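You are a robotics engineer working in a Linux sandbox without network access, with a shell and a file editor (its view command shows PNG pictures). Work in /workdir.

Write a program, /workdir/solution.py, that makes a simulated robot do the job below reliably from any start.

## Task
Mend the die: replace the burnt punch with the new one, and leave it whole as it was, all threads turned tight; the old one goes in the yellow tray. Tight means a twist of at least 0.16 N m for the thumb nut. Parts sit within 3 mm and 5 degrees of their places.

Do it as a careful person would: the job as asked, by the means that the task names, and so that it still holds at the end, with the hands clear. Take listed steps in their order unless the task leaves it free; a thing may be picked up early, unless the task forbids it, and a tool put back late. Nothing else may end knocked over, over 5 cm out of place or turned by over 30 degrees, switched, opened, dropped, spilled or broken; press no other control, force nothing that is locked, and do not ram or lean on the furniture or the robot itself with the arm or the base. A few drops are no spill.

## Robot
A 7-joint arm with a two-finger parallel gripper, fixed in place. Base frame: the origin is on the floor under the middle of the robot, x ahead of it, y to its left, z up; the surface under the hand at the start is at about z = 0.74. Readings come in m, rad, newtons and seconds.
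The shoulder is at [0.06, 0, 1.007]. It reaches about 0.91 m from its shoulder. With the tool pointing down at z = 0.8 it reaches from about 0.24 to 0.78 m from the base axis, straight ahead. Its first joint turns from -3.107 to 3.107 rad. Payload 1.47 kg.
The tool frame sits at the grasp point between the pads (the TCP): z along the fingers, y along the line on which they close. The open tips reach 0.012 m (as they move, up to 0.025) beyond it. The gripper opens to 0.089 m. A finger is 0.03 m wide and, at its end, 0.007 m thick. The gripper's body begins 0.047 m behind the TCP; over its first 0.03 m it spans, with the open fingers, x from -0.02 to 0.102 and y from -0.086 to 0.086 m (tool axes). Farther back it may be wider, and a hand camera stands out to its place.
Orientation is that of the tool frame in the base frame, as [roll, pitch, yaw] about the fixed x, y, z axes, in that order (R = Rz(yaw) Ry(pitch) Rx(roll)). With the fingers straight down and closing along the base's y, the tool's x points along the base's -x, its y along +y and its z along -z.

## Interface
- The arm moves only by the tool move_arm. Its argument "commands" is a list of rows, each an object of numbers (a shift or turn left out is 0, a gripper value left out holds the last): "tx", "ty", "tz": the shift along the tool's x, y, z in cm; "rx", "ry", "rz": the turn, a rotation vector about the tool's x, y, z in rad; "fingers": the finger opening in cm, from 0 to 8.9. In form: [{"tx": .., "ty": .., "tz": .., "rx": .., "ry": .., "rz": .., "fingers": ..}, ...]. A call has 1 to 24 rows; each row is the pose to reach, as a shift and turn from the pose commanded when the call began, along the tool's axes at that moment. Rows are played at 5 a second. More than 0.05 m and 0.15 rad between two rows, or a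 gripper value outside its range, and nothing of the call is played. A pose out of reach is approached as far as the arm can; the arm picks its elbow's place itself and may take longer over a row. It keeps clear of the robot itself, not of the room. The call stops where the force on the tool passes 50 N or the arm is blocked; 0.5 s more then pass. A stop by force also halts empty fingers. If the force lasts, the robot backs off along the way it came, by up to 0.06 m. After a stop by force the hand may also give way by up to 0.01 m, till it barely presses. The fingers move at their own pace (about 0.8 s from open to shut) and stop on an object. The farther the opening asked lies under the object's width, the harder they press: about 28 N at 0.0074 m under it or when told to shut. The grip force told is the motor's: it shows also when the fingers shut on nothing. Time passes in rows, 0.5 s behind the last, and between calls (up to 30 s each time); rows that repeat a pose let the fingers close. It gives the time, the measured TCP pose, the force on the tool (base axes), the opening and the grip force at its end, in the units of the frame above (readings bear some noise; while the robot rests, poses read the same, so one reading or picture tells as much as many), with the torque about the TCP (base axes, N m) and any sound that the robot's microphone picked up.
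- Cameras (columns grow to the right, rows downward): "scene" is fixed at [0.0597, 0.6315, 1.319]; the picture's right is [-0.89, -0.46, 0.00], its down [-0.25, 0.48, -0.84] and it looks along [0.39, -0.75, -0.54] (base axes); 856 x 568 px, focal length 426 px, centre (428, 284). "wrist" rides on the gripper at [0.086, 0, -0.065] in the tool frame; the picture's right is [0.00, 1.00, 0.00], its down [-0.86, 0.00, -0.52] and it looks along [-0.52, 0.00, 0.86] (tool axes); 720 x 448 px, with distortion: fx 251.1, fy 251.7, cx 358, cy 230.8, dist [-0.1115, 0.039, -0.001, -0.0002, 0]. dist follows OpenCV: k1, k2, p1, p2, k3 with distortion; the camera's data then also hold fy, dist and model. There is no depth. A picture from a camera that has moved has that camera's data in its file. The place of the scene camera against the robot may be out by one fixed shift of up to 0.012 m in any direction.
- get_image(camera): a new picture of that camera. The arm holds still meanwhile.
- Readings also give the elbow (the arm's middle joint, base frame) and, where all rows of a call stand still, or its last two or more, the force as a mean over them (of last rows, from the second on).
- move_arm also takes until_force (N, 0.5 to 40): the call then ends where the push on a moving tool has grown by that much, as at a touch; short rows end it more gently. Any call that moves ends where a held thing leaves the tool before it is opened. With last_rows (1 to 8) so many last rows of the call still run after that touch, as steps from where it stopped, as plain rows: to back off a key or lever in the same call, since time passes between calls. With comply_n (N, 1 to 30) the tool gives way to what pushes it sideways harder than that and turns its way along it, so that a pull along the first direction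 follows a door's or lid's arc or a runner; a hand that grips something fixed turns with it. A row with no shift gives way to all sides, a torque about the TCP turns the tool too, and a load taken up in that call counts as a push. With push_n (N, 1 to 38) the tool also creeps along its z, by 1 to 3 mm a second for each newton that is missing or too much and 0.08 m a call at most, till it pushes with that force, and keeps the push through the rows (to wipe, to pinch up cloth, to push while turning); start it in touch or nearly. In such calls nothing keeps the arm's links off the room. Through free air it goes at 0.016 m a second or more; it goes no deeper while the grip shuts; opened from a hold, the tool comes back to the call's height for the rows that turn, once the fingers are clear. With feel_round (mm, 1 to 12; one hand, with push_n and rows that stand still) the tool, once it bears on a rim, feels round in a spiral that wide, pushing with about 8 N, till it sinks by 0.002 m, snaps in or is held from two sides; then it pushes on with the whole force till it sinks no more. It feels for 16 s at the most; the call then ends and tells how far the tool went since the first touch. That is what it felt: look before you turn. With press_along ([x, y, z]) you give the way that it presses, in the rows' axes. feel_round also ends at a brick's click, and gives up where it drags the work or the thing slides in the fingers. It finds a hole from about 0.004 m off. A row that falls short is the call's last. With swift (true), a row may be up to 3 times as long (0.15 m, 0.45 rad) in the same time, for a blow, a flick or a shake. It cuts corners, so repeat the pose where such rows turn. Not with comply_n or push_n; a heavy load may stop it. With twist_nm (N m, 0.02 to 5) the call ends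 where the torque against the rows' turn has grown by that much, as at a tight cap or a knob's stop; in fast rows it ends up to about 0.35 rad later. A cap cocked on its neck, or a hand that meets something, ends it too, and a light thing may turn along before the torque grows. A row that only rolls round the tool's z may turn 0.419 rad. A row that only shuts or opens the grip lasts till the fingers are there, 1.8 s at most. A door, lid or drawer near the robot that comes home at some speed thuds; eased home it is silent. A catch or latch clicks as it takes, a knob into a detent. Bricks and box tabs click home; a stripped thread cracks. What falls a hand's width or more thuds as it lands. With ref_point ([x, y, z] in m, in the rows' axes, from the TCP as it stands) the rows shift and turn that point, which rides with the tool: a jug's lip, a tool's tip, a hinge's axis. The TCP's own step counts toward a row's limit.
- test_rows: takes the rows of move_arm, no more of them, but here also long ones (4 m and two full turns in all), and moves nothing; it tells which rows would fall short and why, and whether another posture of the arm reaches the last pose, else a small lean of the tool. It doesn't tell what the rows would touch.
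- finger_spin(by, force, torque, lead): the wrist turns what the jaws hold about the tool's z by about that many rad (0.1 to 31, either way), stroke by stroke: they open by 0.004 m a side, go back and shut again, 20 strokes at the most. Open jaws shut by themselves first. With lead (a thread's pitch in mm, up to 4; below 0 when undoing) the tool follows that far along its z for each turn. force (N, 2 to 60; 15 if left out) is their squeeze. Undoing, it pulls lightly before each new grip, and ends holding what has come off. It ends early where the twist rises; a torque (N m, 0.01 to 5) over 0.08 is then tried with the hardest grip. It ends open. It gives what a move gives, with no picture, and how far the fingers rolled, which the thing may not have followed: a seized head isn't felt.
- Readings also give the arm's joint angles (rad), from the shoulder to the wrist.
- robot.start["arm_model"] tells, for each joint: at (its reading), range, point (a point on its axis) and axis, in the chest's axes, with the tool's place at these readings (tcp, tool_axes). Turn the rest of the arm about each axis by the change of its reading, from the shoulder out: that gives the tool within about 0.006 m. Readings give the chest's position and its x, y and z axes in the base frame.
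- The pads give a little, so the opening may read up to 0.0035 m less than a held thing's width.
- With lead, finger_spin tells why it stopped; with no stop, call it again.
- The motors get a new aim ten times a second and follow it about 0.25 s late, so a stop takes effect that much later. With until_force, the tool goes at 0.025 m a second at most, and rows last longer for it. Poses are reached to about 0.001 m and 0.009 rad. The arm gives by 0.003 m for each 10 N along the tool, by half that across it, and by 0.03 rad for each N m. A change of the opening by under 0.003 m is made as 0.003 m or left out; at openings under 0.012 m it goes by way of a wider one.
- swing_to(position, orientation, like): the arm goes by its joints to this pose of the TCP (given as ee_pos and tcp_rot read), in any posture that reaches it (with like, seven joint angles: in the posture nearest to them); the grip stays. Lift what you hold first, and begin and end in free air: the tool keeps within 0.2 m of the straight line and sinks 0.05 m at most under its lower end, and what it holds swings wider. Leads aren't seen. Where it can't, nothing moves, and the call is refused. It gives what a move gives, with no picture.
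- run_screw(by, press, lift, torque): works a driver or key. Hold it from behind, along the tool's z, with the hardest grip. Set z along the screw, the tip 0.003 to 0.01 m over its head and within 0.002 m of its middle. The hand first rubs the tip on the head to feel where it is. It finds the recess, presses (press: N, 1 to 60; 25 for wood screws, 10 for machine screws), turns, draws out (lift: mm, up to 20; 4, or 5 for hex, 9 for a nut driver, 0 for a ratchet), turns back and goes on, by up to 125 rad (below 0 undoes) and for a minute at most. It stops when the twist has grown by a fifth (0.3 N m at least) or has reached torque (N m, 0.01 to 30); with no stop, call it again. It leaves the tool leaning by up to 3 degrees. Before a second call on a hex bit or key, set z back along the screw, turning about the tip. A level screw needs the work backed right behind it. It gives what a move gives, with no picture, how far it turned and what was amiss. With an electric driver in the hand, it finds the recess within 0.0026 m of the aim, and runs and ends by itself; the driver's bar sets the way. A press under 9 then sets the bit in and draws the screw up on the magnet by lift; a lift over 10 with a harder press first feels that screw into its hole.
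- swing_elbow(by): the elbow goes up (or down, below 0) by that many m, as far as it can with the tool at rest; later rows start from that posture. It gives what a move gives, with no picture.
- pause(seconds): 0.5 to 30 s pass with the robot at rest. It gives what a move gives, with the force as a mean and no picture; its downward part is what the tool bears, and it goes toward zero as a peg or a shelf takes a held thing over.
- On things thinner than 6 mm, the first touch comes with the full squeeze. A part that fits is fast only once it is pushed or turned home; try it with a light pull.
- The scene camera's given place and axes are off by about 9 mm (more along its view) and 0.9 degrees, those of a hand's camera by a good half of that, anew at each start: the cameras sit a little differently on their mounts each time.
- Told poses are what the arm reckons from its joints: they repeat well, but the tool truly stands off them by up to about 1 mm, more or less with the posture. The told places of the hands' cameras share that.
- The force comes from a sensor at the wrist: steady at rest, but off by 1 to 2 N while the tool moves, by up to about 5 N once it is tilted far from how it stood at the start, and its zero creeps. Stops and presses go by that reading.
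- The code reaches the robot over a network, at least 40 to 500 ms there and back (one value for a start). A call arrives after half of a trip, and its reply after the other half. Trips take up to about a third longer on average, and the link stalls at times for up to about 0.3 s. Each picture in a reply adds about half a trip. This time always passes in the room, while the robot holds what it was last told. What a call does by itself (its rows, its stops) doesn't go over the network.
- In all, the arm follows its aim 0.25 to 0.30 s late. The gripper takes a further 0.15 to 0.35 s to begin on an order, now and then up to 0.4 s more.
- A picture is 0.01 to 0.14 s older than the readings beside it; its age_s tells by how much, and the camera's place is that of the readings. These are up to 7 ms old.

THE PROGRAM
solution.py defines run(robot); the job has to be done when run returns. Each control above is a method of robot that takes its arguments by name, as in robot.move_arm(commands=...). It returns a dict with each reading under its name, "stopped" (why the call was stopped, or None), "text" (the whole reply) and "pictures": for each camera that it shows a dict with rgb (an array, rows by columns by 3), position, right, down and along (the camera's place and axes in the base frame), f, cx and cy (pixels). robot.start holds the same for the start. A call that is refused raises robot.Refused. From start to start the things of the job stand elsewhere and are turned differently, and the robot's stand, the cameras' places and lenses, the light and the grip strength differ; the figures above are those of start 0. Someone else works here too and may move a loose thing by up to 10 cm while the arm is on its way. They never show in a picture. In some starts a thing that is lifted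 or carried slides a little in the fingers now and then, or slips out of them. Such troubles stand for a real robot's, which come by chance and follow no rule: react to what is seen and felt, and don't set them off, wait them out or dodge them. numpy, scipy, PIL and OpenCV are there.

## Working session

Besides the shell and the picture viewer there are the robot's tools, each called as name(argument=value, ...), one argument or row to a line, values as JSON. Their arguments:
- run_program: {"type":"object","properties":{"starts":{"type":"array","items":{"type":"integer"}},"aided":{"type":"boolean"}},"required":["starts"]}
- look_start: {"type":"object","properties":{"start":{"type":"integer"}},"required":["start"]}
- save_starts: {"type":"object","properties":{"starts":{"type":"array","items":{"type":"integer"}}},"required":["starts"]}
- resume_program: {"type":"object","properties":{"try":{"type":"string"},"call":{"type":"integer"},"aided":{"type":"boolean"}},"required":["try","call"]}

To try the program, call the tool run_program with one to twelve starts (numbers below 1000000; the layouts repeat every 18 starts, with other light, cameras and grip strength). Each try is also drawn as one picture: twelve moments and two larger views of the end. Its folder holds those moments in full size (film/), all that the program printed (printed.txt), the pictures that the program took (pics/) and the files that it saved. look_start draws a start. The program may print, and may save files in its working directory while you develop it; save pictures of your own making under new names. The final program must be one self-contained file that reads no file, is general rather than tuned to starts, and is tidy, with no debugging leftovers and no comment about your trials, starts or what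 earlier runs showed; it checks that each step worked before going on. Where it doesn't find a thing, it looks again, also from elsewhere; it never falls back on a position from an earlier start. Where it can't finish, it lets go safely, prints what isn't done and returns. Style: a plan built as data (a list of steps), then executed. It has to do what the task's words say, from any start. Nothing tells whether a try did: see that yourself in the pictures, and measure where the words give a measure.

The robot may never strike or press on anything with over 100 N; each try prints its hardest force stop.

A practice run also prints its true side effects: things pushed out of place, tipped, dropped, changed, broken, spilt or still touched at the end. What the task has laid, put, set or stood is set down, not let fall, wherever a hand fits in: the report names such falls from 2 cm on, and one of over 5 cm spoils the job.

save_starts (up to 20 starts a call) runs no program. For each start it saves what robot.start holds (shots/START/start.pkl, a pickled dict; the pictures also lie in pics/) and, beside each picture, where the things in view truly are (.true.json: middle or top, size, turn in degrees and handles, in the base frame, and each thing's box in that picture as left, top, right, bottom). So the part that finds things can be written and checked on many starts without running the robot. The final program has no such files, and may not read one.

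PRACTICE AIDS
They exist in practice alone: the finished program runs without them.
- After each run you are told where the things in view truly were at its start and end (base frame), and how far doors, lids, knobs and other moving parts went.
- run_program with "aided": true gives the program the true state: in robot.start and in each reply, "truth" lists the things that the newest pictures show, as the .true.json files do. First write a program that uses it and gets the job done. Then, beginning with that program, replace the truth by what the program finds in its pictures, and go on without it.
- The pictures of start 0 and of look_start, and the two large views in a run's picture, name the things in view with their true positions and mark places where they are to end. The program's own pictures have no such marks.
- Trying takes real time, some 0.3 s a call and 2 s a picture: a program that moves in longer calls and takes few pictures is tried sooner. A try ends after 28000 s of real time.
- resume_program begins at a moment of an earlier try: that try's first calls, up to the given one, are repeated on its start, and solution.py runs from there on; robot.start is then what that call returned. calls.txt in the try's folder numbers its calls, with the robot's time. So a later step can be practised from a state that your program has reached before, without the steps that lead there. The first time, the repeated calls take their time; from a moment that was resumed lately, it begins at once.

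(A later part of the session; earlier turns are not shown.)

```bash
cd /workdir; ls; wc -l dev/src/*.py; cat dev/src/1_head.py dev/src/2_geom.py
```

```text
__pycache__
dev
pics
runs
shots
solution.py
start0
v
   77 dev/src/1_head.py
  149 dev/src/2_geom.py
  109 dev/src/3_arm.py
  238 dev/src/4_vision.py
  616 dev/src/5_job.py
 1189 total
"""Mend the clinch die: its burnt punch goes into the yellow tray and the new one takes its place.

The job is the list PLAN at the end of this file. Things are found with the hand camera, which is
first calibrated on the die's two thumb nuts. A step that fails is begun again from what is then
seen. Lengths are in m, angles in rad, forces in N.
"""
from dataclasses import dataclass, replace

import cv2
import numpy as np
from scipy.optimize import least_squares
from scipy.spatial.transform import Rotation


# ---------------------------------------------------------------- the things and the robot

@dataclass(frozen=True)
class Part:
    """A loose thing. Its frame stands at the middle of its foot, x along its length, z up."""
    name: str
    colour: str
    length: float
    width: float
    height: float
    grip: float = 0.0       # height of the TCP over its foot when it is taken
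    seat: float = 0.0       # height of its foot over the bench when it is in the die
    along: float = 0.0      # its place along the die
    holes: tuple = ()       # (x, radius) of each hole in the top face
    chamfer: float = 0.0
    shank: float = 0.0      # length of a punch's shank
    sharp: bool = True      # whether its outline shows well enough to be measured
    hub: float = 0.0        # height of a hub that stands on the top face
    heel: tuple = ()        # of a fallen part: (x, z, turn) of what it stands on when it is next tipped up

    @property
    def round(self):
        return self.length == self.width


POST = 0.088                # from the die's middle to each guide post with its stud
SOCKET = 0.046              # from the die's middle to each punch
HEAD = 0.018                # height of a punch's head and of a nut
SHANK_RADIUS = 0.006
POST_HOLES = ((-POST, 0.0085), (POST, 0.0085))
NUT = Part('thumb nut', 'gold', 0.032, 0.032, HEAD, 0.027, 0.142, holes=((0.0, 0.004),), chamfer=0.0009)
RIGHT_NUT = replace(NUT, name='right thumb nut', along=-POST)
LEFT_NUT = replace(NUT, name='left thumb nut', along=POST)
PLATE = Part('top plate', 'blue', 0.216, 0.048, 0.014, 0.0245, 0.127, holes=POST_HOLES)
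BAR = Part('backing bar', 'black', 0.216, 0.032, 0.010, 0.0265, 0.117, holes=POST_HOLES)
NEW_PUNCH = Part('new punch', 'gold', 0.022, 0.022, 0.058, 0.068, 0.059, chamfer=0.0004, shank=0.040)
OLD_PUNCH = replace(NEW_PUNCH, name='burnt punch', colour='brown', sharp=False)
TRAY = Part('yellow tray', 'yellow', 0.140, 0.100, 0.035)
TRAY_FLOOR = 0.004

PUNCH_PLATE_TOP, STUD_TOP, DIE_TOP = 0.099, 0.1495, 0.160       # over the bench
THREAD_LEAD = 0.00125 / (2 * np.pi)                             # m per rad
TIGHT = 0.28                                                    # N m; 0.16 is asked for
# Where each part is laid aside if there is room, in the die's frame; none is carried over another.
BERTHS = {PLATE: (0, 0.23), BAR: (0, 0.145), RIGHT_NUT: (0.17, 0.24), LEFT_NUT: (0.17, 0.16),
          NEW_PUNCH: (-0.17, 0.14), OLD_PUNCH: (0.24, 0.14)}

BENCH = 0.74                # roughly; the true height is felt
SHOULDER = np.array([0.06, 0.0, 1.007])
WRIST_BACK, WRIST_ASIDE = 0.2469, 0.076     # the wrist's joint, seen from the TCP
SPAN = 0.640                # shoulder to wrist, with the elbow not quite straight
MAX_ROLL = 2.65             # of the last joint, either way
CAMERA_OUT = 0.086          # along the tool's x
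FINGER_TIP, FINGER_HALF = 0.025, 0.015
PAD_DEPTH = 0.018           # from the TCP to where the pads bear on a part
RIGHTING_PITCH = 0.9        # of the hold from which a fallen part can be stood up
ATTEMPTS = 6


class Trouble(Exception):
    """A step has not worked."""


# ---------------------------------------------------------------- poses (4 x 4 matrices)

def moved(x=0.0, y=0.0, z=0.0):
    pose = np.eye(4)
    pose[:3, 3] = x, y, z
    return pose


def turned(x=0.0, y=0.0, z=0.0):
    pose = np.eye(4)
    pose[:3, :3] = cv2.Rodrigues(np.array([x, y, z], float))[0]
    return pose


def rotvec(pose):
    return Rotation.from_matrix(pose[:3, :3]).as_rotvec()


def inverse(pose):
    return np.linalg.inv(pose)


def carry(pose, points):
    """Points of the pose's own frame, in the outer frame."""
    return np.asarray(points, float) @ pose[:3, :3].T + pose[:3, 3]


def place_of(pose):
    return pose[:3, 3].copy()


def upright(place, yaw=0.0):
    return moved(*place) @ turned(z=yaw)


def pointing_down(place, yaw, pitch=0.0):
    """A tool pose. A positive pitch swings the fingers toward the camera's side."""
    return upright(place, yaw) @ turned(x=np.pi) @ turned(y=pitch)


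def leaned(pose, lean):
    """The pose, turned about its own origin by a rotation vector in base axes."""
    result = turned(*lean) @ pose
    result[:3, 3] = pose[:3, 3]
    return result


def at_height(pose, z):
    return moved(z=z - pose[2, 3]) @ pose


def heading(pose):
    return np.arctan2(pose[1, 0], pose[0, 0])


def distance(a, b):
    """Between two poses, seen from above."""
    return np.linalg.norm(a[:2, 3] - b[:2, 3])


def wrap(angle):
    return (angle + np.pi) % (2 * np.pi) - np.pi


def bearing(place):
    """The direction in which a place lies from the shoulder."""
    return np.arctan2(place[1] - SHOULDER[1], place[0] - SHOULDER[0])


def radius(place):
    return np.hypot(place[..., 0] - SHOULDER[0], place[..., 1] - SHOULDER[1])


def yaw_and_lean(tool):
    """Splits a tool pose into a yaw and a lean from straight down."""
    axis = np.cross([0, 0, -1], tool[:3, 2])
    size = np.linalg.norm(axis)
    lean = axis * np.arctan2(size, -tool[2, 2]) / max(size, 1e-9)
    return heading(leaned(tool, -lean)), lean


def roll_of(tool):
    """The angle of the last joint at a tool pose."""
    return wrap(bearing(tool[:3, 3]) - yaw_and_lean(tool)[0])


def span(tool):
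    """How far the arm has to stretch for a tool pose."""
    axis = tool[:3, 2]
    wrist = tool[:3, 3] - WRIST_BACK * axis - SHOULDER
    along = wrist @ axis
    return np.hypot(along, np.linalg.norm(wrist - along * axis) - WRIST_ASIDE)


def within_reach(tool):
    """The tool pose, leaning outward as far as the arm needs it."""
    way = bearing(tool[:3, 3])
    for _ in range(200):
        if span(tool) <= SPAN:
            return tool
        tool = leaned(tool, 0.004 * np.array([np.sin(way), -np.cos(way), 0]))
    raise Trouble('a place is out of reach')


def finger_tip(opening):
    """How far the tips stand out beyond the TCP; the fingers swing on links."""
    return np.sqrt(0.055 ** 2 - (opening / 2 - 0.009) ** 2) - 0.030


def grasp(part, yaw, pitch=0.0):
    """The tool's pose on a part, in the part's frame; a pitch does not bring the tips lower."""
    tool = pointing_down((0, 0, part.grip - PAD_DEPTH), yaw, pitch) @ moved(z=-PAD_DEPTH)
    tips = tool[2, 3] - FINGER_TIP * np.cos(pitch) - FINGER_HALF * abs(np.sin(pitch))
    return moved(z=max(0.0, part.grip - FINGER_TIP - 0.001 - tips)) @ tool


def between_pads(shape, pose):
    """A part's pose in the tool's frame once the pads have squared it up: x, z and pitch remain."""
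    pitch = np.arctan2(-pose[0, 2], -pose[2, 2])
    ends_swapped = pose[1, 1] > 0 and not shape.round
    return moved(x=pose[0, 3], z=pose[2, 3]) @ turned(y=pitch) @ turned(x=np.pi) @ turned(z=np.pi * ends_swapped)


def on_its_side(part):
    """The shape of a round part that has fallen over, and the part's own frame in that shape's."""
    shape = replace(part, length=HEAD, height=part.width / 2, grip=FINGER_TIP + 0.0015, holes=(), sharp=False)
    foot = SHANK_RADIUS if part.shank else part.width / 2
    slope = np.arctan2(part.width / 2 - foot, part.shank)
    return shape, moved(x=HEAD / 2 - part.height, z=foot) @ turned(y=np.pi / 2 - slope)


def spun(pose, count):
    """The pose in so many turns about its own z."""
    return [pose @ turned(z=2 * np.pi * k / count) for k in range(count)]


def hand_points(opening):
    """Points on the outside of the hand, in the tool's frame, and the gap that each should keep."""
    half = 0.06 + 0.3 * opening
    points = [(x, y, -0.047) for x in np.linspace(-0.02, 0.102, 9) for y in np.linspace(-half, half, 11)]
    points += [(0.11, y, -0.075) for y in (-0.04, 0, 0.04)]
    points += [(0.045 * np.cos(a), 0.06 * np.sin(a), z) for a in np.arange(12) * np.pi / 6 for z in (-0.077, -0.12, -0.17)]
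    for z, thickness in ((finger_tip(opening), 0.008), (0.0, 0.014), (-0.015, 0.025), (-0.03, 0.04)):
        points += [(x, side * (opening / 2 + y), z)
                   for x in (-FINGER_HALF, 0, FINGER_HALF) for side in (-1, 1) for y in (0, thickness)]
    points = np.array(points)
    return points, np.interp(-points[:, 2], (-0.02, 0.047), (0.0, 0.014))
```

```bash
cd /workdir; cat dev/src/3_arm.py
```

```text
# ---------------------------------------------------------------- the arm

class Arm:
    """Moves the tool to poses of the base frame; `aim` is the pose that was last commanded."""

    def __init__(self, robot):
        self.robot = robot
        self.held = None
        self.read(robot.start)
        self.aim = self.pose

    def read(self, reply):
        self.pose = moved(*reply['ee_pos'])
        self.pose[:3, :3] = Rotation.from_euler('xyz', reply['tcp_rot']).as_matrix()
        self.opening = reply['opening']
        self.joints = reply['joint angles']
        self.force = np.array(reply['ft_force'])
        self.twist = np.dot(reply['wrist_torque'], -self.pose[:3, 2])

    def play(self, steps, fingers=None, **options):
        """Plays rows of (shift, turn) in tool axes. Tells whether the call was stopped."""
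        rows = [dict(zip(('tx', 'ty', 'tz', 'rx', 'ry', 'rz'), map(float, [*(100 * shift), *turn])))
                for shift, turn in steps]
        if fingers is not None:
            rows = [dict(row, fingers=100 * fingers) for row in rows]
        reply = self.robot.move_arm(commands=rows, **options)
        self.read(reply)
        return bool(reply['stopped'])

    def has_lost_hold(self):
        return self.held is not None and self.opening < self.held.width - 0.006

    def follow(self, poses, fingers=None, **options):
        """Goes through the poses, one to a row. Tells whether it was stopped on the way."""
        for first in range(0, len(poses), 20):
            stretch, start = poses[first:first + 20], self.aim
            steps = [inverse(start) @ pose for pose in stretch]
            stopped = self.play([(step[:3, 3], rotvec(step)) for step in steps], fingers, **options)
            stopped = stopped or np.linalg.norm(place_of(self.pose) - place_of(stretch[-1])) > 0.01
            self.aim = self.stopping_place(start, stretch[-1]) if stopped else stretch[-1]
            if self.has_lost_hold():
                raise Trouble(f'the {self.held.name} slipped out of the fingers')
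            if stopped:
                return True
        return False

    def stopping_place(self, start, end):
        """What stays commanded after a stop: on a straight line, the point that the tool reached."""
        way = place_of(end) - place_of(start)
        share = way @ (place_of(self.pose) - place_of(start)) / max(way @ way, 1e-12)
        pose = moved(*(share * way)) @ start
        off = inverse(pose) @ self.pose
        straight = np.linalg.norm(off[:3, 3]) < 0.003 and np.linalg.norm(rotvec(off)) < 0.02
        return pose if straight else self.pose

    def route(self, goal, step):
        """Poses from the aim to the goal, eased at both ends, turning the way the last joint can."""
        (yaw, lean), (_, last_lean) = yaw_and_lean(self.aim), yaw_and_lean(goal)
        here, there = place_of(self.aim), place_of(goal)
        roll = self.joints[6] + wrap(roll_of(self.aim) - self.joints[6])
        turn = bearing(there) - bearing(here) - (roll_of(goal) - roll)
        count = 2 + int(max(np.linalg.norm(there - here) / step, abs(turn) / 0.13))
        while True:
            speed = np.minimum(np.minimum(np.arange(1, count + 1), np.arange(count, 0, -1)), 3)
            poses = [within_reach(leaned(pointing_down(here + t * (there - here), yaw + t * turn),
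                                         lean + t * (last_lean - lean)))
                     for t in np.cumsum(speed) / speed.sum()]
            steps = [inverse(a) @ b for a, b in zip([self.aim] + poses, poses)]
            if all(np.linalg.norm(s[:3, 3]) <= step and np.linalg.norm(rotvec(s)) <= 0.13 for s in steps):
                return poses
            count += 1 + count // 10

    def go(self, goal, fingers=None, step=0.045, **options):
        """A move through free air. The reading at its end corrects the reckoning of the aim."""
        poses = self.route(goal, step)
        if self.follow(poses + poses[-1:], fingers, **options):
            raise Trouble('the arm was stopped on its way')
        off = inverse(self.aim) @ self.pose
        self.aim = self.aim @ moved(*(0.5 * off[:3, 3])) @ turned(*(0.2 * rotvec(off)))

    def creep(self, z, force, step=0.002):
        """Straight up or down to a height. Tells whether it met a resistance of `force` before."""
        heights = np.linspace(self.aim[2, 3], z, 2 + int(abs(z - self.aim[2, 3]) / step))[1:]
        return self.follow([at_height(self.aim, height) for height in heights], until_force=force)

    def roll(self, angle, place, rate=0.41, **options):
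        """Rolls about the tool's z (clockwise from above) while the TCP goes to a place close by."""
        shift = carry(inverse(self.aim), place)
        count = 1 + int(abs(angle) / rate)
        stopped = self.play([(t * shift, (0, 0, t * angle)) for t in np.arange(1, count + 1) / count],
                            **options)
        self.aim = self.pose if stopped else self.aim @ moved(*shift) @ turned(z=angle)
        return stopped

    def fingers(self, opening):
        self.play([(np.zeros(3), np.zeros(3))] * 2, opening)

    def unwind(self):
        """Brings the elbow back over the middle; it drifts sideways as the tool goes about."""
        like = [bearing(place_of(self.aim)), 0.3, 0.0, 1.7, 0.0, 1.2, roll_of(self.aim)]
        try:
            self.read(self.robot.swing_to(
                position=place_of(self.aim).tolist(), like=[float(angle) for angle in like],
                orientation=Rotation.from_matrix(self.aim[:3, :3]).as_euler('xyz').tolist()))
        except self.robot.Refused:
            return
        self.aim = self.pose
```

```bash
cd /workdir; cat dev/src/4_vision.py
```

```text
# ---------------------------------------------------------------- the hand camera

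def ramp(value, low, high):
    return np.clip((value - low) / (high - low), 0, 1).astype(np.float32)


def told_camera(picture):
    pose = moved(*picture['position'])
    axes = np.column_stack([picture['right'], picture['down'], picture['along']])
    pose[:3, :3] = Rotation.from_matrix(axes).as_matrix()
    return pose


def grid(middle, reach, cell):
    """The (x, y) of the cells of a square map round a place."""
    steps = cell * np.arange(-int(reach / cell), int(reach / cell) + 1)
    return np.stack(np.meshgrid(middle[0] + steps, middle[1] + steps), -1)


class View:
    """A picture, with the camera's pose, the tool's pose and maps of its colours."""

    def __init__(self, picture, told_mount, mount, opening):
        self.tool = told_camera(picture) @ inverse(told_mount)
        self.mount, self.opening = mount, opening
        self.focal = np.array([picture['f'], picture.get('fy', picture['f'])])
        self.centre = np.array([picture['cx'], picture['cy']])
        self.dist = picture.get('dist', np.zeros(5))
        rgb = np.asarray(picture['rgb'], np.float32)
        r, g, b = cv2.split(cv2.GaussianBlur(rgb, (0, 0), 0.7))
        self.brightness = (r + g + b) / 3
        # Images in which a part of that colour is brighter than what lies round it.
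        self.contrast = {'gold': np.minimum(r - b, 3 * b) + 0.3 * r, 'yellow': r - b, 'blue': b - r,
                         'black': np.minimum(2 * (r - g), (100 - self.brightness) / 2)}
        r, g, b = cv2.split(cv2.GaussianBlur(rgb, (0, 0), 1.0) + 3)
        # How surely each pixel has that colour.
        warmth = (r - b) / r
        yellow = ramp(warmth, 0.36, 0.5) * ramp(r - b, 12, 20)
        glare = ramp(g, 190, 210) * ramp(r - g, 20, 12) * ramp(g - b, 10, 25)
        self.colour = {
            'yellow': yellow,
            'gold': np.maximum(yellow * ramp(warmth, 0.92, 0.85), glare),
            'brown': ramp((r - g) / r, 0.13, 0.2) * ramp(r, 125, 100) * ramp(warmth, 0.68, 0.55),
            'blue': ramp((b - np.maximum(r, g)) / b, 0.15, 0.3),
            'green': ramp((g - np.maximum(r, b)) / g, 0.0, 0.06) * ramp(g - r, 55, 45),
            'black': (ramp((g - r) / g, 0.07, 0.01) * ramp(g, 125, 100)
                      * ramp(np.abs(r - b) / np.maximum(r, b), 0.48, 0.34))}

    @property
    def camera(self):
        return self.tool @ self.mount

    def project(self, points):
        local = carry(inverse(self.camera), points)
        x, y = np.moveaxis(local[..., :2] / np.maximum(local[..., 2:], 1e-3), -1, 0)
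        k1, k2, p1, p2, k3 = self.dist
        rr = np.minimum(x * x + y * y, 9)
        radial = 1 + rr * (k1 + rr * (k2 + rr * k3))
        bent = np.stack([x * radial + 2 * p1 * x * y + p2 * (rr + 2 * x * x),
                         y * radial + 2 * p2 * x * y + p1 * (rr + 2 * y * y)], -1)
        return bent * self.focal + self.centre

    def shows(self, points):
        """Which points are in the picture and not hidden by the hand."""
        pixels = self.project(points)
        free = np.all((pixels > 3) & (pixels < np.array(self.brightness.shape[::-1]) - 4), -1)
        eye = place_of(self.mount)
        ray = carry(inverse(self.tool), points) - eye
        free &= ray[..., 0] > -2.2 * ray[..., 2]
        for x in (-FINGER_HALF, 0, FINGER_HALF):
            share = (x - eye[0]) / np.minimum(ray[..., 0], -1e-6)
            aside = np.abs(eye[1] + share * ray[..., 1]) - self.opening / 2
            back = finger_tip(self.opening) + 0.001 - (eye[2] + share * ray[..., 2])
            free &= ~((share < 1) & (back > 0) & (aside > -0.001) & (aside < 0.012 + 0.3 * back))
        return free

    @staticmethod
    def pick(image, pixels):
        pixels = np.clip(pixels, -9, 9999).astype(np.float32)
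        return cv2.remap(image, pixels[..., 0], pixels[..., 1], cv2.INTER_LINEAR)

    def map(self, image, cells, z):
        """The image as it falls on map cells at a height; 0 where they can't be seen."""
        points = np.dstack([cells, np.full(cells.shape[:2], z)])
        return self.pick(image, self.project(points)) * self.shows(points)


def footprint(shape, yaw, cell):
    """A small map of the distance from the shape's outline, negative inside."""
    tail = 0.0 if shape.round else shape.shank
    x, y = np.moveaxis(grid((0, 0), np.hypot(shape.length, shape.width) / 2 + tail + 0.015, cell), -1, 0)
    if shape.round:
        return np.hypot(x, y) - shape.width / 2
    along, across = x * np.cos(yaw) + y * np.sin(yaw), y * np.cos(yaw) - x * np.sin(yaw)
    gap = np.maximum(np.abs(along) - shape.length / 2, np.abs(across) - shape.width / 2)
    if tail:
        gap = np.minimum(gap, np.maximum(np.abs(along + (tail + shape.length / 2) / 2) - (tail + shape.length / 2) / 2,
                                         np.abs(across) - SHANK_RADIUS))
    return gap


def spot(view, shape, foot, middle, reach, least):
    """Poses near a place where the view has a patch of the shape's colour and outline, with their
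    scores, best first."""
    cell = max(0.0015 if shape.length < 0.1 else 0.003, reach / (200 if shape.round else 100))
    cells = grid(middle, reach + shape.length / 2 + shape.shank + 0.015, cell)
    colour = view.map(view.colour[shape.colour], cells, foot + shape.height)
    yaws = [0.0] if shape.round else np.arange(90 if shape.shank else 45) * np.pi / 45
    scores = []
    for yaw in yaws:
        gap = footprint(shape, yaw, cell)
        inside, around = gap < -0.002, (gap > 0.002) & (gap < 0.012)
        kernel = (inside / inside.sum() - around / around.sum()).astype(np.float32)
        scores.append(cv2.filter2D(colour, -1, kernel, borderType=cv2.BORDER_CONSTANT))
    score, best_yaw = np.max(scores, 0), np.argmax(scores, 0)
    score[np.linalg.norm(cells - middle[:2], axis=-1) > reach] = 0
    found = []
    while score.max() > least and len(found) < 10:
        peak = np.unravel_index(score.argmax(), score.shape)
        found.append((upright((*cells[peak], foot), yaws[best_yaw[peak]]), score[peak]))
        score[np.linalg.norm(cells - cells[peak], axis=-1) < 0.7 * (shape.length + shape.shank)] = 0
    return found


def ring(x, z, size, count):
    """Points of a level circle and their outward directions."""
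    angles = np.arange(count) * 2 * np.pi / count
    outward = np.column_stack([np.cos(angles), np.sin(angles), np.zeros(count)])
    return np.array([x, 0, z]) + size * outward, outward


def outline(part, eye):
    """The edges that a camera at `eye` (in the part's frame) sees sharply: points and directions."""
    if part.round:
        points, outward = ring(0, part.height, part.width / 2 - part.chamfer, 48)
        sight = (eye - points) / np.linalg.norm(eye - points, axis=1, keepdims=True)
        sharp = np.sum(sight * outward, 1) < 0.25      # the chamfer glints on the near side
        edges = [(points[sharp], outward[sharp])]
    else:
        edges = []
        for side in (-1, 1):
            edges.append(([(x, side * part.width / 2, part.height)
                           for x in np.linspace(-0.47, 0.47, 30) * part.length], [(0, side, 0)] * 30))
            edges.append(([(side * part.length / 2, y, part.height)
                           for y in np.linspace(-0.4, 0.4, 12) * part.width], [(side, 0, 0)] * 12))
    for x, size in part.holes:
        points, outward = ring(x, part.height + part.hub, size, 32 if part.round else 16)
        edges.append((points, -outward))
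    return np.vstack([edge[0] for edge in edges]), np.vstack([edge[1] for edge in edges])


def find_edges(view, image, points, outward, reach):
    """Where the image falls off most steeply near each point: pixel, direction, scale, clearness."""
    pixels = view.project(points)
    along = view.project(points + 1e-4 * np.cross([0, 0, 1], outward)) - pixels
    across = (view.project(points + 1e-4 * outward) - pixels) / 1e-4
    normal = along[:, ::-1] * [1, -1] / np.linalg.norm(along, axis=1, keepdims=True)
    scale = np.sum(normal * across, 1)
    normal, scale = normal * np.sign(scale)[:, None], np.abs(scale)
    window = np.maximum(reach * scale, 2.0)
    steps = np.arange(-int(window.max()) - 2, int(window.max()) + 2.1, 0.5)
    profile = view.pick(image, pixels[:, None] + steps[:, None] * normal[:, None])
    fall, steps = profile[:, :-4] - profile[:, 4:], steps[2:-2]
    best = np.argmax(np.where(np.abs(steps) <= window[:, None], fall, -np.inf)[:, 1:-1], 1) + 1
    before, peak, after = (fall[np.arange(len(best)), best + k] for k in (-1, 0, 1))
    offset = steps[best] + 0.5 * np.clip(0.5 * (after - before) / np.maximum(2 * peak - before - after, 1e-6), -1, 1)
    return pixels + offset[:, None] * normal, normal, scale, peak > 6


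def fit(view, part, guess, free, reach=0.004):
    """Lays the part's outline on the picture's edges. `free` names what may change: x, y, z, pitch
    and yaw in the part's own frame. Gives the pose and the share of the outline that was met; for a
    plate, of its sides or of its holes and ends, whichever is less."""
    axes = [('x', 'y', 'z', 'roll', 'pitch', 'yaw').index(name) for name in free.split()]
    top = moved(z=part.height)

    def pose_for(values):
        change = np.zeros(6)
        change[axes] = values
        return guess @ top @ moved(*(change[:3] / 1000)) @ turned(*(change[3:] / 100)) @ inverse(top)

    values = np.zeros(len(axes))
    for window in (reach, reach / 2, reach / 4, reach / 4):
        pose = pose_for(values)
        points, outward = outline(part, carry(inverse(pose), place_of(view.camera)))
        shown = view.shows(carry(pose, points))
        if shown.sum() < 12:
            return guess, 0.0
        points, outward = points[shown], outward[shown]
        edge, normal, scale, clear = find_edges(view, view.contrast[part.colour], carry(pose, points),
                                                outward @ pose[:3, :3].T, window)

        def misses(values):
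            return np.sum((view.project(carry(pose_for(values), points)) - edge) * normal, 1)

        values = least_squares(lambda v: np.append(misses(v) * clear, 0.02 * v), values,
                               loss='cauchy', f_scale=max(0.5, 0.3 * window * np.median(scale))).x
    left = misses(values)
    bleed = np.clip(np.median(left), -1.2, 0)       # a glaring face looks larger than it is
    met = clear & (np.abs(left - bleed) < np.maximum(0.8, 0.0006 * scale))
    sides = np.abs(outward[:, 0]) < 1e-6
    groups = [met] if part.round else [met[sides], met[~sides]]
    return pose_for(values), min(group.sum() / max(len(group), 8) for group in groups)


class Floor:
    """A map of the bench from one view: how far each cell is from anything that is not bare bench."""
    CELL = 0.003

    def __init__(self, view, middle, reach, z):
        self.cells = grid(middle, reach, self.CELL)
        green = cv2.blur(view.map(view.colour['green'], self.cells, z), (3, 3))
        self.bare = np.pad(green[1:-1, 1:-1] > 0.4, 1)

    def claim(self, pose, length, width, bare=False):
        local = carry(inverse(pose), np.dstack([self.cells, np.zeros(self.bare.shape)]))
        self.bare[(np.abs(local[..., 0]) < length / 2) & (np.abs(local[..., 1]) < width / 2)] = bare

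    def room(self):
        """A function that gives the free room round points."""
        free = self.CELL * cv2.distanceTransform(self.bare.astype(np.uint8), cv2.DIST_L2, 5)

        def room_at(points):
            index = np.rint((points[..., :2] - self.cells[0, 0]) / self.CELL).astype(int)
            index = np.clip(index, 0, len(free) - 1)
            return free[index[..., 1], index[..., 0]]
        return room_at


@dataclass
class Sighting:
    """A part as it was seen: the shape of its posture, that shape's pose, and how sure this is."""
    shape: Part
    pose: np.ndarray
    view: View = None
    score: float = 0.0
```

```bash
cd /workdir; sed -n 1,290p dev/src/5_job.py
```

```text
# ---------------------------------------------------------------- the job

class Job:
    """What is known of the bench, and the steps of the job."""

    def __init__(self, robot):
        self.robot, self.arm = robot, Arm(robot)
        self.told_mount = inverse(self.arm.pose) @ told_camera(robot.start['pictures']['wrist'])
        self.mount = self.told_mount
        self.bench = BENCH
        self.die = None         # on the bench under the die's middle; x along it, y toward the robot
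        self.socket = None      # the burnt punch's place along the die
        self.fitted = {RIGHT_NUT, LEFT_NUT, PLATE, BAR, OLD_PUNCH}
        self.last = {}          # where each loose part was last seen, put or lost
        self.berth = {}         # a place on the bench for each part
        self.in_hand = None     # the held part's pose in the tool's frame

    def in_die(self, along, height):
        return self.die @ moved(x=along, z=height)

    def home(self, part):
        return self.in_die(self.socket if part.shank else part.along, part.seat)

    def over_die(self, pose):
        x, y, _ = carry(inverse(self.die), place_of(pose))
        return abs(x) < 0.11 and abs(y) < 0.035

    # ------------------------------------------------------------ moving about

    def travel(self, goal, fingers=None):
        """Up to where everything clears the die, across, and down to the goal."""
        arm = self.arm
        clear = self.bench + DIE_TOP + 0.018 + (arm.held.grip if arm.held else FINGER_TIP)
        if abs(arm.joints[2]) > (1.5 if arm.held else 0.7):
            arm.go(at_height(arm.aim, max(arm.aim[2, 3], clear + 0.07)))
            arm.unwind()
        elif arm.aim[2, 3] < clear - 0.003:
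            arm.go(at_height(arm.aim, clear))
        arm.go(at_height(goal, max(clear, goal[2, 3])), fingers)
        if goal[2, 3] < clear:
            arm.go(goal, step=0.02, until_force=10)

    def look(self, picture=None):
        picture = picture or self.robot.get_image(camera='wrist')['pictures']['wrist']
        return View(picture, self.told_mount, self.mount, self.arm.opening)

    def look_down(self, place, height=0.21, yaw=None):
        """A view with the camera over a place, the TCP at a height over the bench."""
        yaw = bearing(place) if yaw is None else yaw
        self.travel(pointing_down((place[0], place[1], self.bench + height), yaw) @ moved(x=-CAMERA_OUT),
                    fingers=None if self.arm.held else 0.07)
        return self.look()

    def touch(self, part):
        """Feels for the top of a part in the die. Gives how much higher it is than expected."""
        top = carry(self.home(part), (0, 0, part.height))
        tool = pointing_down(top + (0, 0, FINGER_TIP + 0.015), heading(self.die))
        self.travel(min(spun(tool, 2), key=lambda tool: abs(roll_of(tool))), fingers=0.013)
        if not self.arm.creep(tool[2, 3] - 0.035, force=4):
            raise Trouble(f'the {part.name} was not felt')
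        return self.arm.pose[2, 3] - finger_tip(self.arm.opening) - top[2]

    def feel_seated(self, part):
        if abs(self.touch(part)) > 0.003:
            raise Trouble(f'the {part.name} is not down in its place')

    # ------------------------------------------------------------ finding the die

    def nuts_seen(self, view, middle, reach):
        """The two thumb nuts on a blue plate near a place, or None."""
        for plate, _ in spot(view, PLATE, self.bench + PLATE.seat, middle, reach, 0.4):
            nuts = [spot(view, NUT, self.bench + NUT.seat, carry(plate, (along, 0, 0)), 0.03, 0.5)
                    for along in (-POST, POST)]
            if all(nuts) and abs(distance(nuts[0][0][0], nuts[1][0][0]) - 2 * POST) < 0.015:
                return [place_of(found[0][0]) for found in nuts]
        return None

    def set_die(self, nuts):
        middle, way = (nuts[0] + nuts[1]) / 2, nuts[1] - nuts[0]
        yaw = np.arctan2(way[1], way[0])
        if np.sin(yaw - bearing(middle)) < 0:
            yaw += np.pi
        self.die = upright((middle[0], middle[1], self.bench), yaw)

    def find_die(self):
        """Looks over whatever resembles the blue plate, then over the whole bench."""
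        view = self.look(self.robot.start['pictures']['wrist'])
        hints = spot(view, PLATE, self.bench + PLATE.seat, SHOULDER + (0.45, 0, 0), 0.6, 0.15)
        ways = [bearing(place_of(pose)) for pose, _ in hints if 0.4 < radius(place_of(pose)) < 0.8][:2]
        for way in ways + [0, -0.4, -0.8, -1.2, 0.4, 0.8, 1.2]:
            place = SHOULDER + 0.68 * np.array([np.cos(way), np.sin(way), 0])
            nuts = self.nuts_seen(self.look_down(place, 0.33), place, 0.3)
            if nuts:
                return self.set_die(nuts)
        raise Trouble('the die was not found')

    def feel_height(self):
        self.bench += self.touch(PLATE)
        self.die = at_height(self.die, self.bench)

    def calibrate(self):
        """Sights the nuts from several sides and solves for the camera's mount and their places."""
        nuts, sightings = (RIGHT_NUT, LEFT_NUT), []
        for along, height, turn in ((POST, 0.20, 0), (0.03, 0.27, 0), (0, 0.21, 1), (POST, 0.21, 1),
                                    (-POST, 0.21, 1), (-0.03, 0.27, 2), (-POST, 0.20, 2)):
            view = self.look_down(place_of(self.in_die(along, 0)), height, heading(self.die) - turn * np.pi / 2)
            for nut in nuts:
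                for guess, _ in spot(view, nut, self.bench + nut.seat, place_of(self.home(nut)), 0.03, 0.5)[:1]:
                    pose, met = fit(view, nut, guess, 'x y z')
                    if met > 0.55:
                        top = carry(pose, (0, 0, nut.height))
                        sightings.append((view, nut, view.project(top), np.linalg.norm(top - place_of(view.camera))))
        if min(sum(seen is nut for _, seen, _, _ in sightings) for nut in nuts) < 3:
            raise Trouble('the thumb nuts were not seen well enough')

        def unpack(values):
            tops = {nut: carry(self.home(nut), (*shift, nut.height)) for nut, shift in zip(nuts, (values[6:8], values[8:]))}
            return self.told_mount @ moved(*values[:3]) @ turned(*values[3:6]), tops

        def misses(values):
            mount, tops = unpack(values)
            result = [values[:3] / 0.03, values[3:6] / 0.05]
            for view, nut, pixel, depth in sightings:
                view.mount = mount
                result.append((view.project(tops[nut]) - pixel) * depth / view.focal / 0.001)
            return np.concatenate(result)

        solved = least_squares(misses, np.zeros(10), loss='soft_l1', f_scale=0.5, x_scale=0.01)
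        self.mount, tops = unpack(solved.x)
        self.set_die(list(tops.values()))
        if (np.median(np.abs(solved.fun[6:])) > 0.7
                or abs(np.linalg.norm(tops[LEFT_NUT] - tops[RIGHT_NUT]) - 2 * POST) > 0.003):
            raise Trouble('the camera could not be calibrated')

    def find_burnt_punch(self):
        """The darker of the two punch heads."""
        view = self.look_down(place_of(self.die))
        shade = {along: np.median(view.map(view.brightness, grid(place_of(self.in_die(along, 0)), 0.005, 0.001),
                                           self.bench + BAR.seat)) for along in (-SOCKET, SOCKET)}
        if min(shade.values()) > 0.75 * max(shade.values()):
            raise Trouble('the burnt punch could not be told from the sound one')
        self.socket = min(shade, key=shade.get)

    # ------------------------------------------------------------ finding loose parts

    def postures(self, part):
        """The ways in which a part may lie: shape, height of its foot, and what is unknown of its pose."""
        level, tilted = ('x y', 'x y z') if part.round else ('x y yaw', 'x y z roll pitch yaw')
        postures = [(part, 0.0, level)]
        if part in self.last and part is not TRAY:
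            stack = max([PUNCH_PLATE_TOP] + [layer.seat + layer.height for layer in self.fitted & {BAR, PLATE}])
            postures += [(part, foot, tilted) for foot in (part.seat, stack if part.round else STUD_TOP)]
            if part.round:
                postures += [(on_its_side(part)[0], foot, level) for foot in (0.0, stack)]
            else:
                postures += [(part, (part.seat + STUD_TOP) / 2, tilted), (part, 0.01, tilted)]
        return postures

    def sight(self, view, part, postures, middle, reach, least):
        """What the view shows of a part near a place, the surest sighting first."""
        others = [self.home(nut) for nut in self.fitted & {RIGHT_NUT, LEFT_NUT}]
        others += [pose for other, pose in self.last.items() if other is not part and other.colour == part.colour]
        if self.socket and part.round:
            others.append(self.in_die(-self.socket, 0))
        sightings = []
        for rank, (shape, foot, free) in enumerate(postures):
            for pose, score in spot(view, shape, self.bench + foot, middle, reach, 0.4 if shape.sharp else least + 0.1):
                if (self.over_die(pose) != (foot > 0.03) or radius(place_of(pose)) > 0.9
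                        or any(distance(pose, other) < 0.015 for other in others)):
                    continue
                if not shape.sharp and foot == 0 and not self.on_bare_bench(view, pose):
                    continue
                if shape.sharp:
                    pose, met = fit(view, shape, pose, free, 0.008 if 'pitch' in free else 0.004)
                    if met < least:
                        continue
                    score = 1 + met + 0.2 * (rank == 0)
                sightings.append(Sighting(shape, pose, view, score))
        return sorted(sightings, key=lambda sighting: -sighting.score)

    def on_bare_bench(self, view, pose):
        """Tells a small loose thing from a like patch on a larger one."""
        around = carry(pose, ring(0, 0, 0.03, 24)[0])
        return np.mean(view.pick(view.colour['green'], view.project(around[None]))) > 0.45

    @staticmethod
    def has_hole(seen):
        """Tells a nut, or a picture of one, from the head of a punch."""
        face = seen.view.map(seen.view.brightness, grid(place_of(seen.pose), 0.005, 0.001),
                             seen.pose[2, 3] + seen.shape.height)
        return np.ptp(face) > 0.45 * np.median(face)

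    def lookouts(self, last):
        """Views (place, height, yaw) to search with: where a thing should be, then all round the die."""
        along = heading(self.die)
        views = [] if last is None else [(place_of(last), 0.21, None), (place_of(last), 0.33, None)]
        return views + [(carry(self.die, (x, y, 0)), 0.31, yaw) for x, y, yaw in (
            (-0.08, 0.03, along), (0.08, 0.03, along + np.pi), (0, 0.14, None), (-0.12, -0.08, None), (0.12, -0.08, None))]

    def measure(self, part, postures, hint):
        """A close look at a hint: from straight over it, then from beside that. None if it is false."""
        place = place_of(hint.pose)
        for aside in (0.0, 0.06):
            view = self.look_down(carry(upright(place, bearing(place)), (0, aside, 0)),
                                  0.21 + 0.5 * (place[2] - self.bench))
            for seen in self.sight(view, part, postures, place, 0.04, 0.6):
                if not (seen.shape is NEW_PUNCH and self.has_hole(seen)):
                    return seen
        return None

    def find(self, part):
        """Searches for a loose part and measures it."""
        last, postures, tried = self.last.get(part), self.postures(part), []
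        for place, height, yaw in self.lookouts(last):
            view = self.look_down(place, height, yaw)
            hints = self.sight(view, part, postures, place, 0.15 if height < 0.3 else 0.35, 0.4)
            if last is not None:
                hints.sort(key=lambda hint: distance(hint.pose, last) - 0.1 * hint.score)
            for hint in hints[:4]:
                if any(distance(hint.pose, other) < 0.015 for other in tried):
                    continue
                seen = self.measure(part, postures, hint)
                if seen is not None:
                    self.last[part] = seen.pose
                    return seen
                tried.append(hint.pose)
        raise Trouble(f'the {part.name} was not found')

    def free_place(self, part):
        """A bare place in front of the die. Room is left for the plates that have yet to come off."""
        view = self.look_down(carry(self.die, (0.05, 0.12, 0)), 0.30)
        floor = Floor(view, carry(self.die, (0.05, 0.2, 0)), 0.36, self.bench)
        places = carry(self.die, [(x, y, 0) for x in np.arange(-0.24, 0.32, 0.01) for y in np.arange(0.135, 0.34, 0.005)])
        for other in [plate for plate in (PLATE, BAR) if plate in self.fitted and part is not PLATE
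                      and plate is not part] + [part]:
            spine = np.outer(np.linspace(-0.5, 0.5, 9) * (other.length - other.width), self.die[:3, 0])
            room = floor.room()(places[:, None] + spine).min(1) - other.width / 2
            room[(radius(places) < 0.29) | (radius(places) > 0.66)] = 0
            astray = np.linalg.norm(places - carry(self.die, (*BERTHS[other], 0)), axis=1)
            best = np.argmax(np.minimum(room, 0.045) - 0.08 * astray)
            pose = upright(places[best], heading(self.die))
            floor.claim(pose, other.length, other.width)
        if room[best] < 0.02:
            raise Trouble(f'there is no room for the {part.name}')
        self.berth[part] = pose

    # ------------------------------------------------------------ choosing holds

    def crowding(self, tool, opening):
        """By how much the hand comes too close to the die as it now stands."""
        points, gaps = hand_points(opening)
        local = np.abs(carry(inverse(self.die) @ tool, points))
        boxes = [(0, 0.125, 0.04, 0.03), (0, 0.108, 0.024, PUNCH_PLATE_TOP),
                 (SOCKET, 0.009, 0.009, BAR.seat), (POST, 0.012, 0.012, DIE_TOP if PLATE in self.fitted else STUD_TOP)]
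        boxes += [(0, layer.length / 2, layer.width / 2, layer.seat + layer.height) for layer in self.fitted & {BAR, PLATE}]
        worst = 0.0
        for x, *half in boxes:
            outside = np.abs(local - (x, 0, 0)) - half
            gap = np.linalg.norm(np.maximum(outside, 0), axis=1) + np.minimum(outside.max(1), 0)
            worst = max(worst, np.max(gaps - gap))
        return worst

    def strain(self, tool, opening):
        """How poor a tool pose is. Over 1 it is out of reach or too close to the die."""
        lean = yaw_and_lean(tool)[1]
        way = bearing(place_of(tool))
        return (300 * max(0, span(moved(z=0.045) @ tool) - SPAN) + 200 * self.crowding(tool, opening)
                + 0.05 * abs(roll_of(tool)) + 10 * max(0, abs(roll_of(tool)) - MAX_ROLL)
                + 0.3 * abs(lean @ (np.cos(way), np.sin(way), 0)))

    def best_hold(self, seen, pitches, goals=()):
        """The handiest hold on a sighted part that also suits one of the goals, or None."""
        shape, opening = seen.shape, seen.shape.width + 0.018
        points, room = hand_points(opening)[0], None
        if seen.view is not None:
            floor = Floor(seen.view, place_of(seen.pose), 0.16, self.bench)
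            floor.claim(seen.pose, 1.3 * shape.length, 1.3 * shape.width, bare=True)
            room = floor.room()
        options = []
        for pitch in pitches:
            arrival = min([self.strain(goal @ grasp(shape, 0, pitch), opening) for goal in goals], default=0)
            for pose in spun(seen.pose, 24 if shape.round and room else 2):
                tool = pose @ grasp(shape, 0, pitch)
                strain = self.strain(tool, opening)
                if max(strain, arrival) < 1:
                    cost = strain + arrival + abs(pitch) - 2 * (self.righted(shape, inverse(tool) @ seen.pose) is not None)
                    low = carry(tool, points)[carry(tool, points)[:, 2] < self.bench + 0.08]
                    if room and len(low):
                        cost += 100 * np.mean(np.maximum(0, 0.015 - room(low)))
                    options.append((cost, tool))
```

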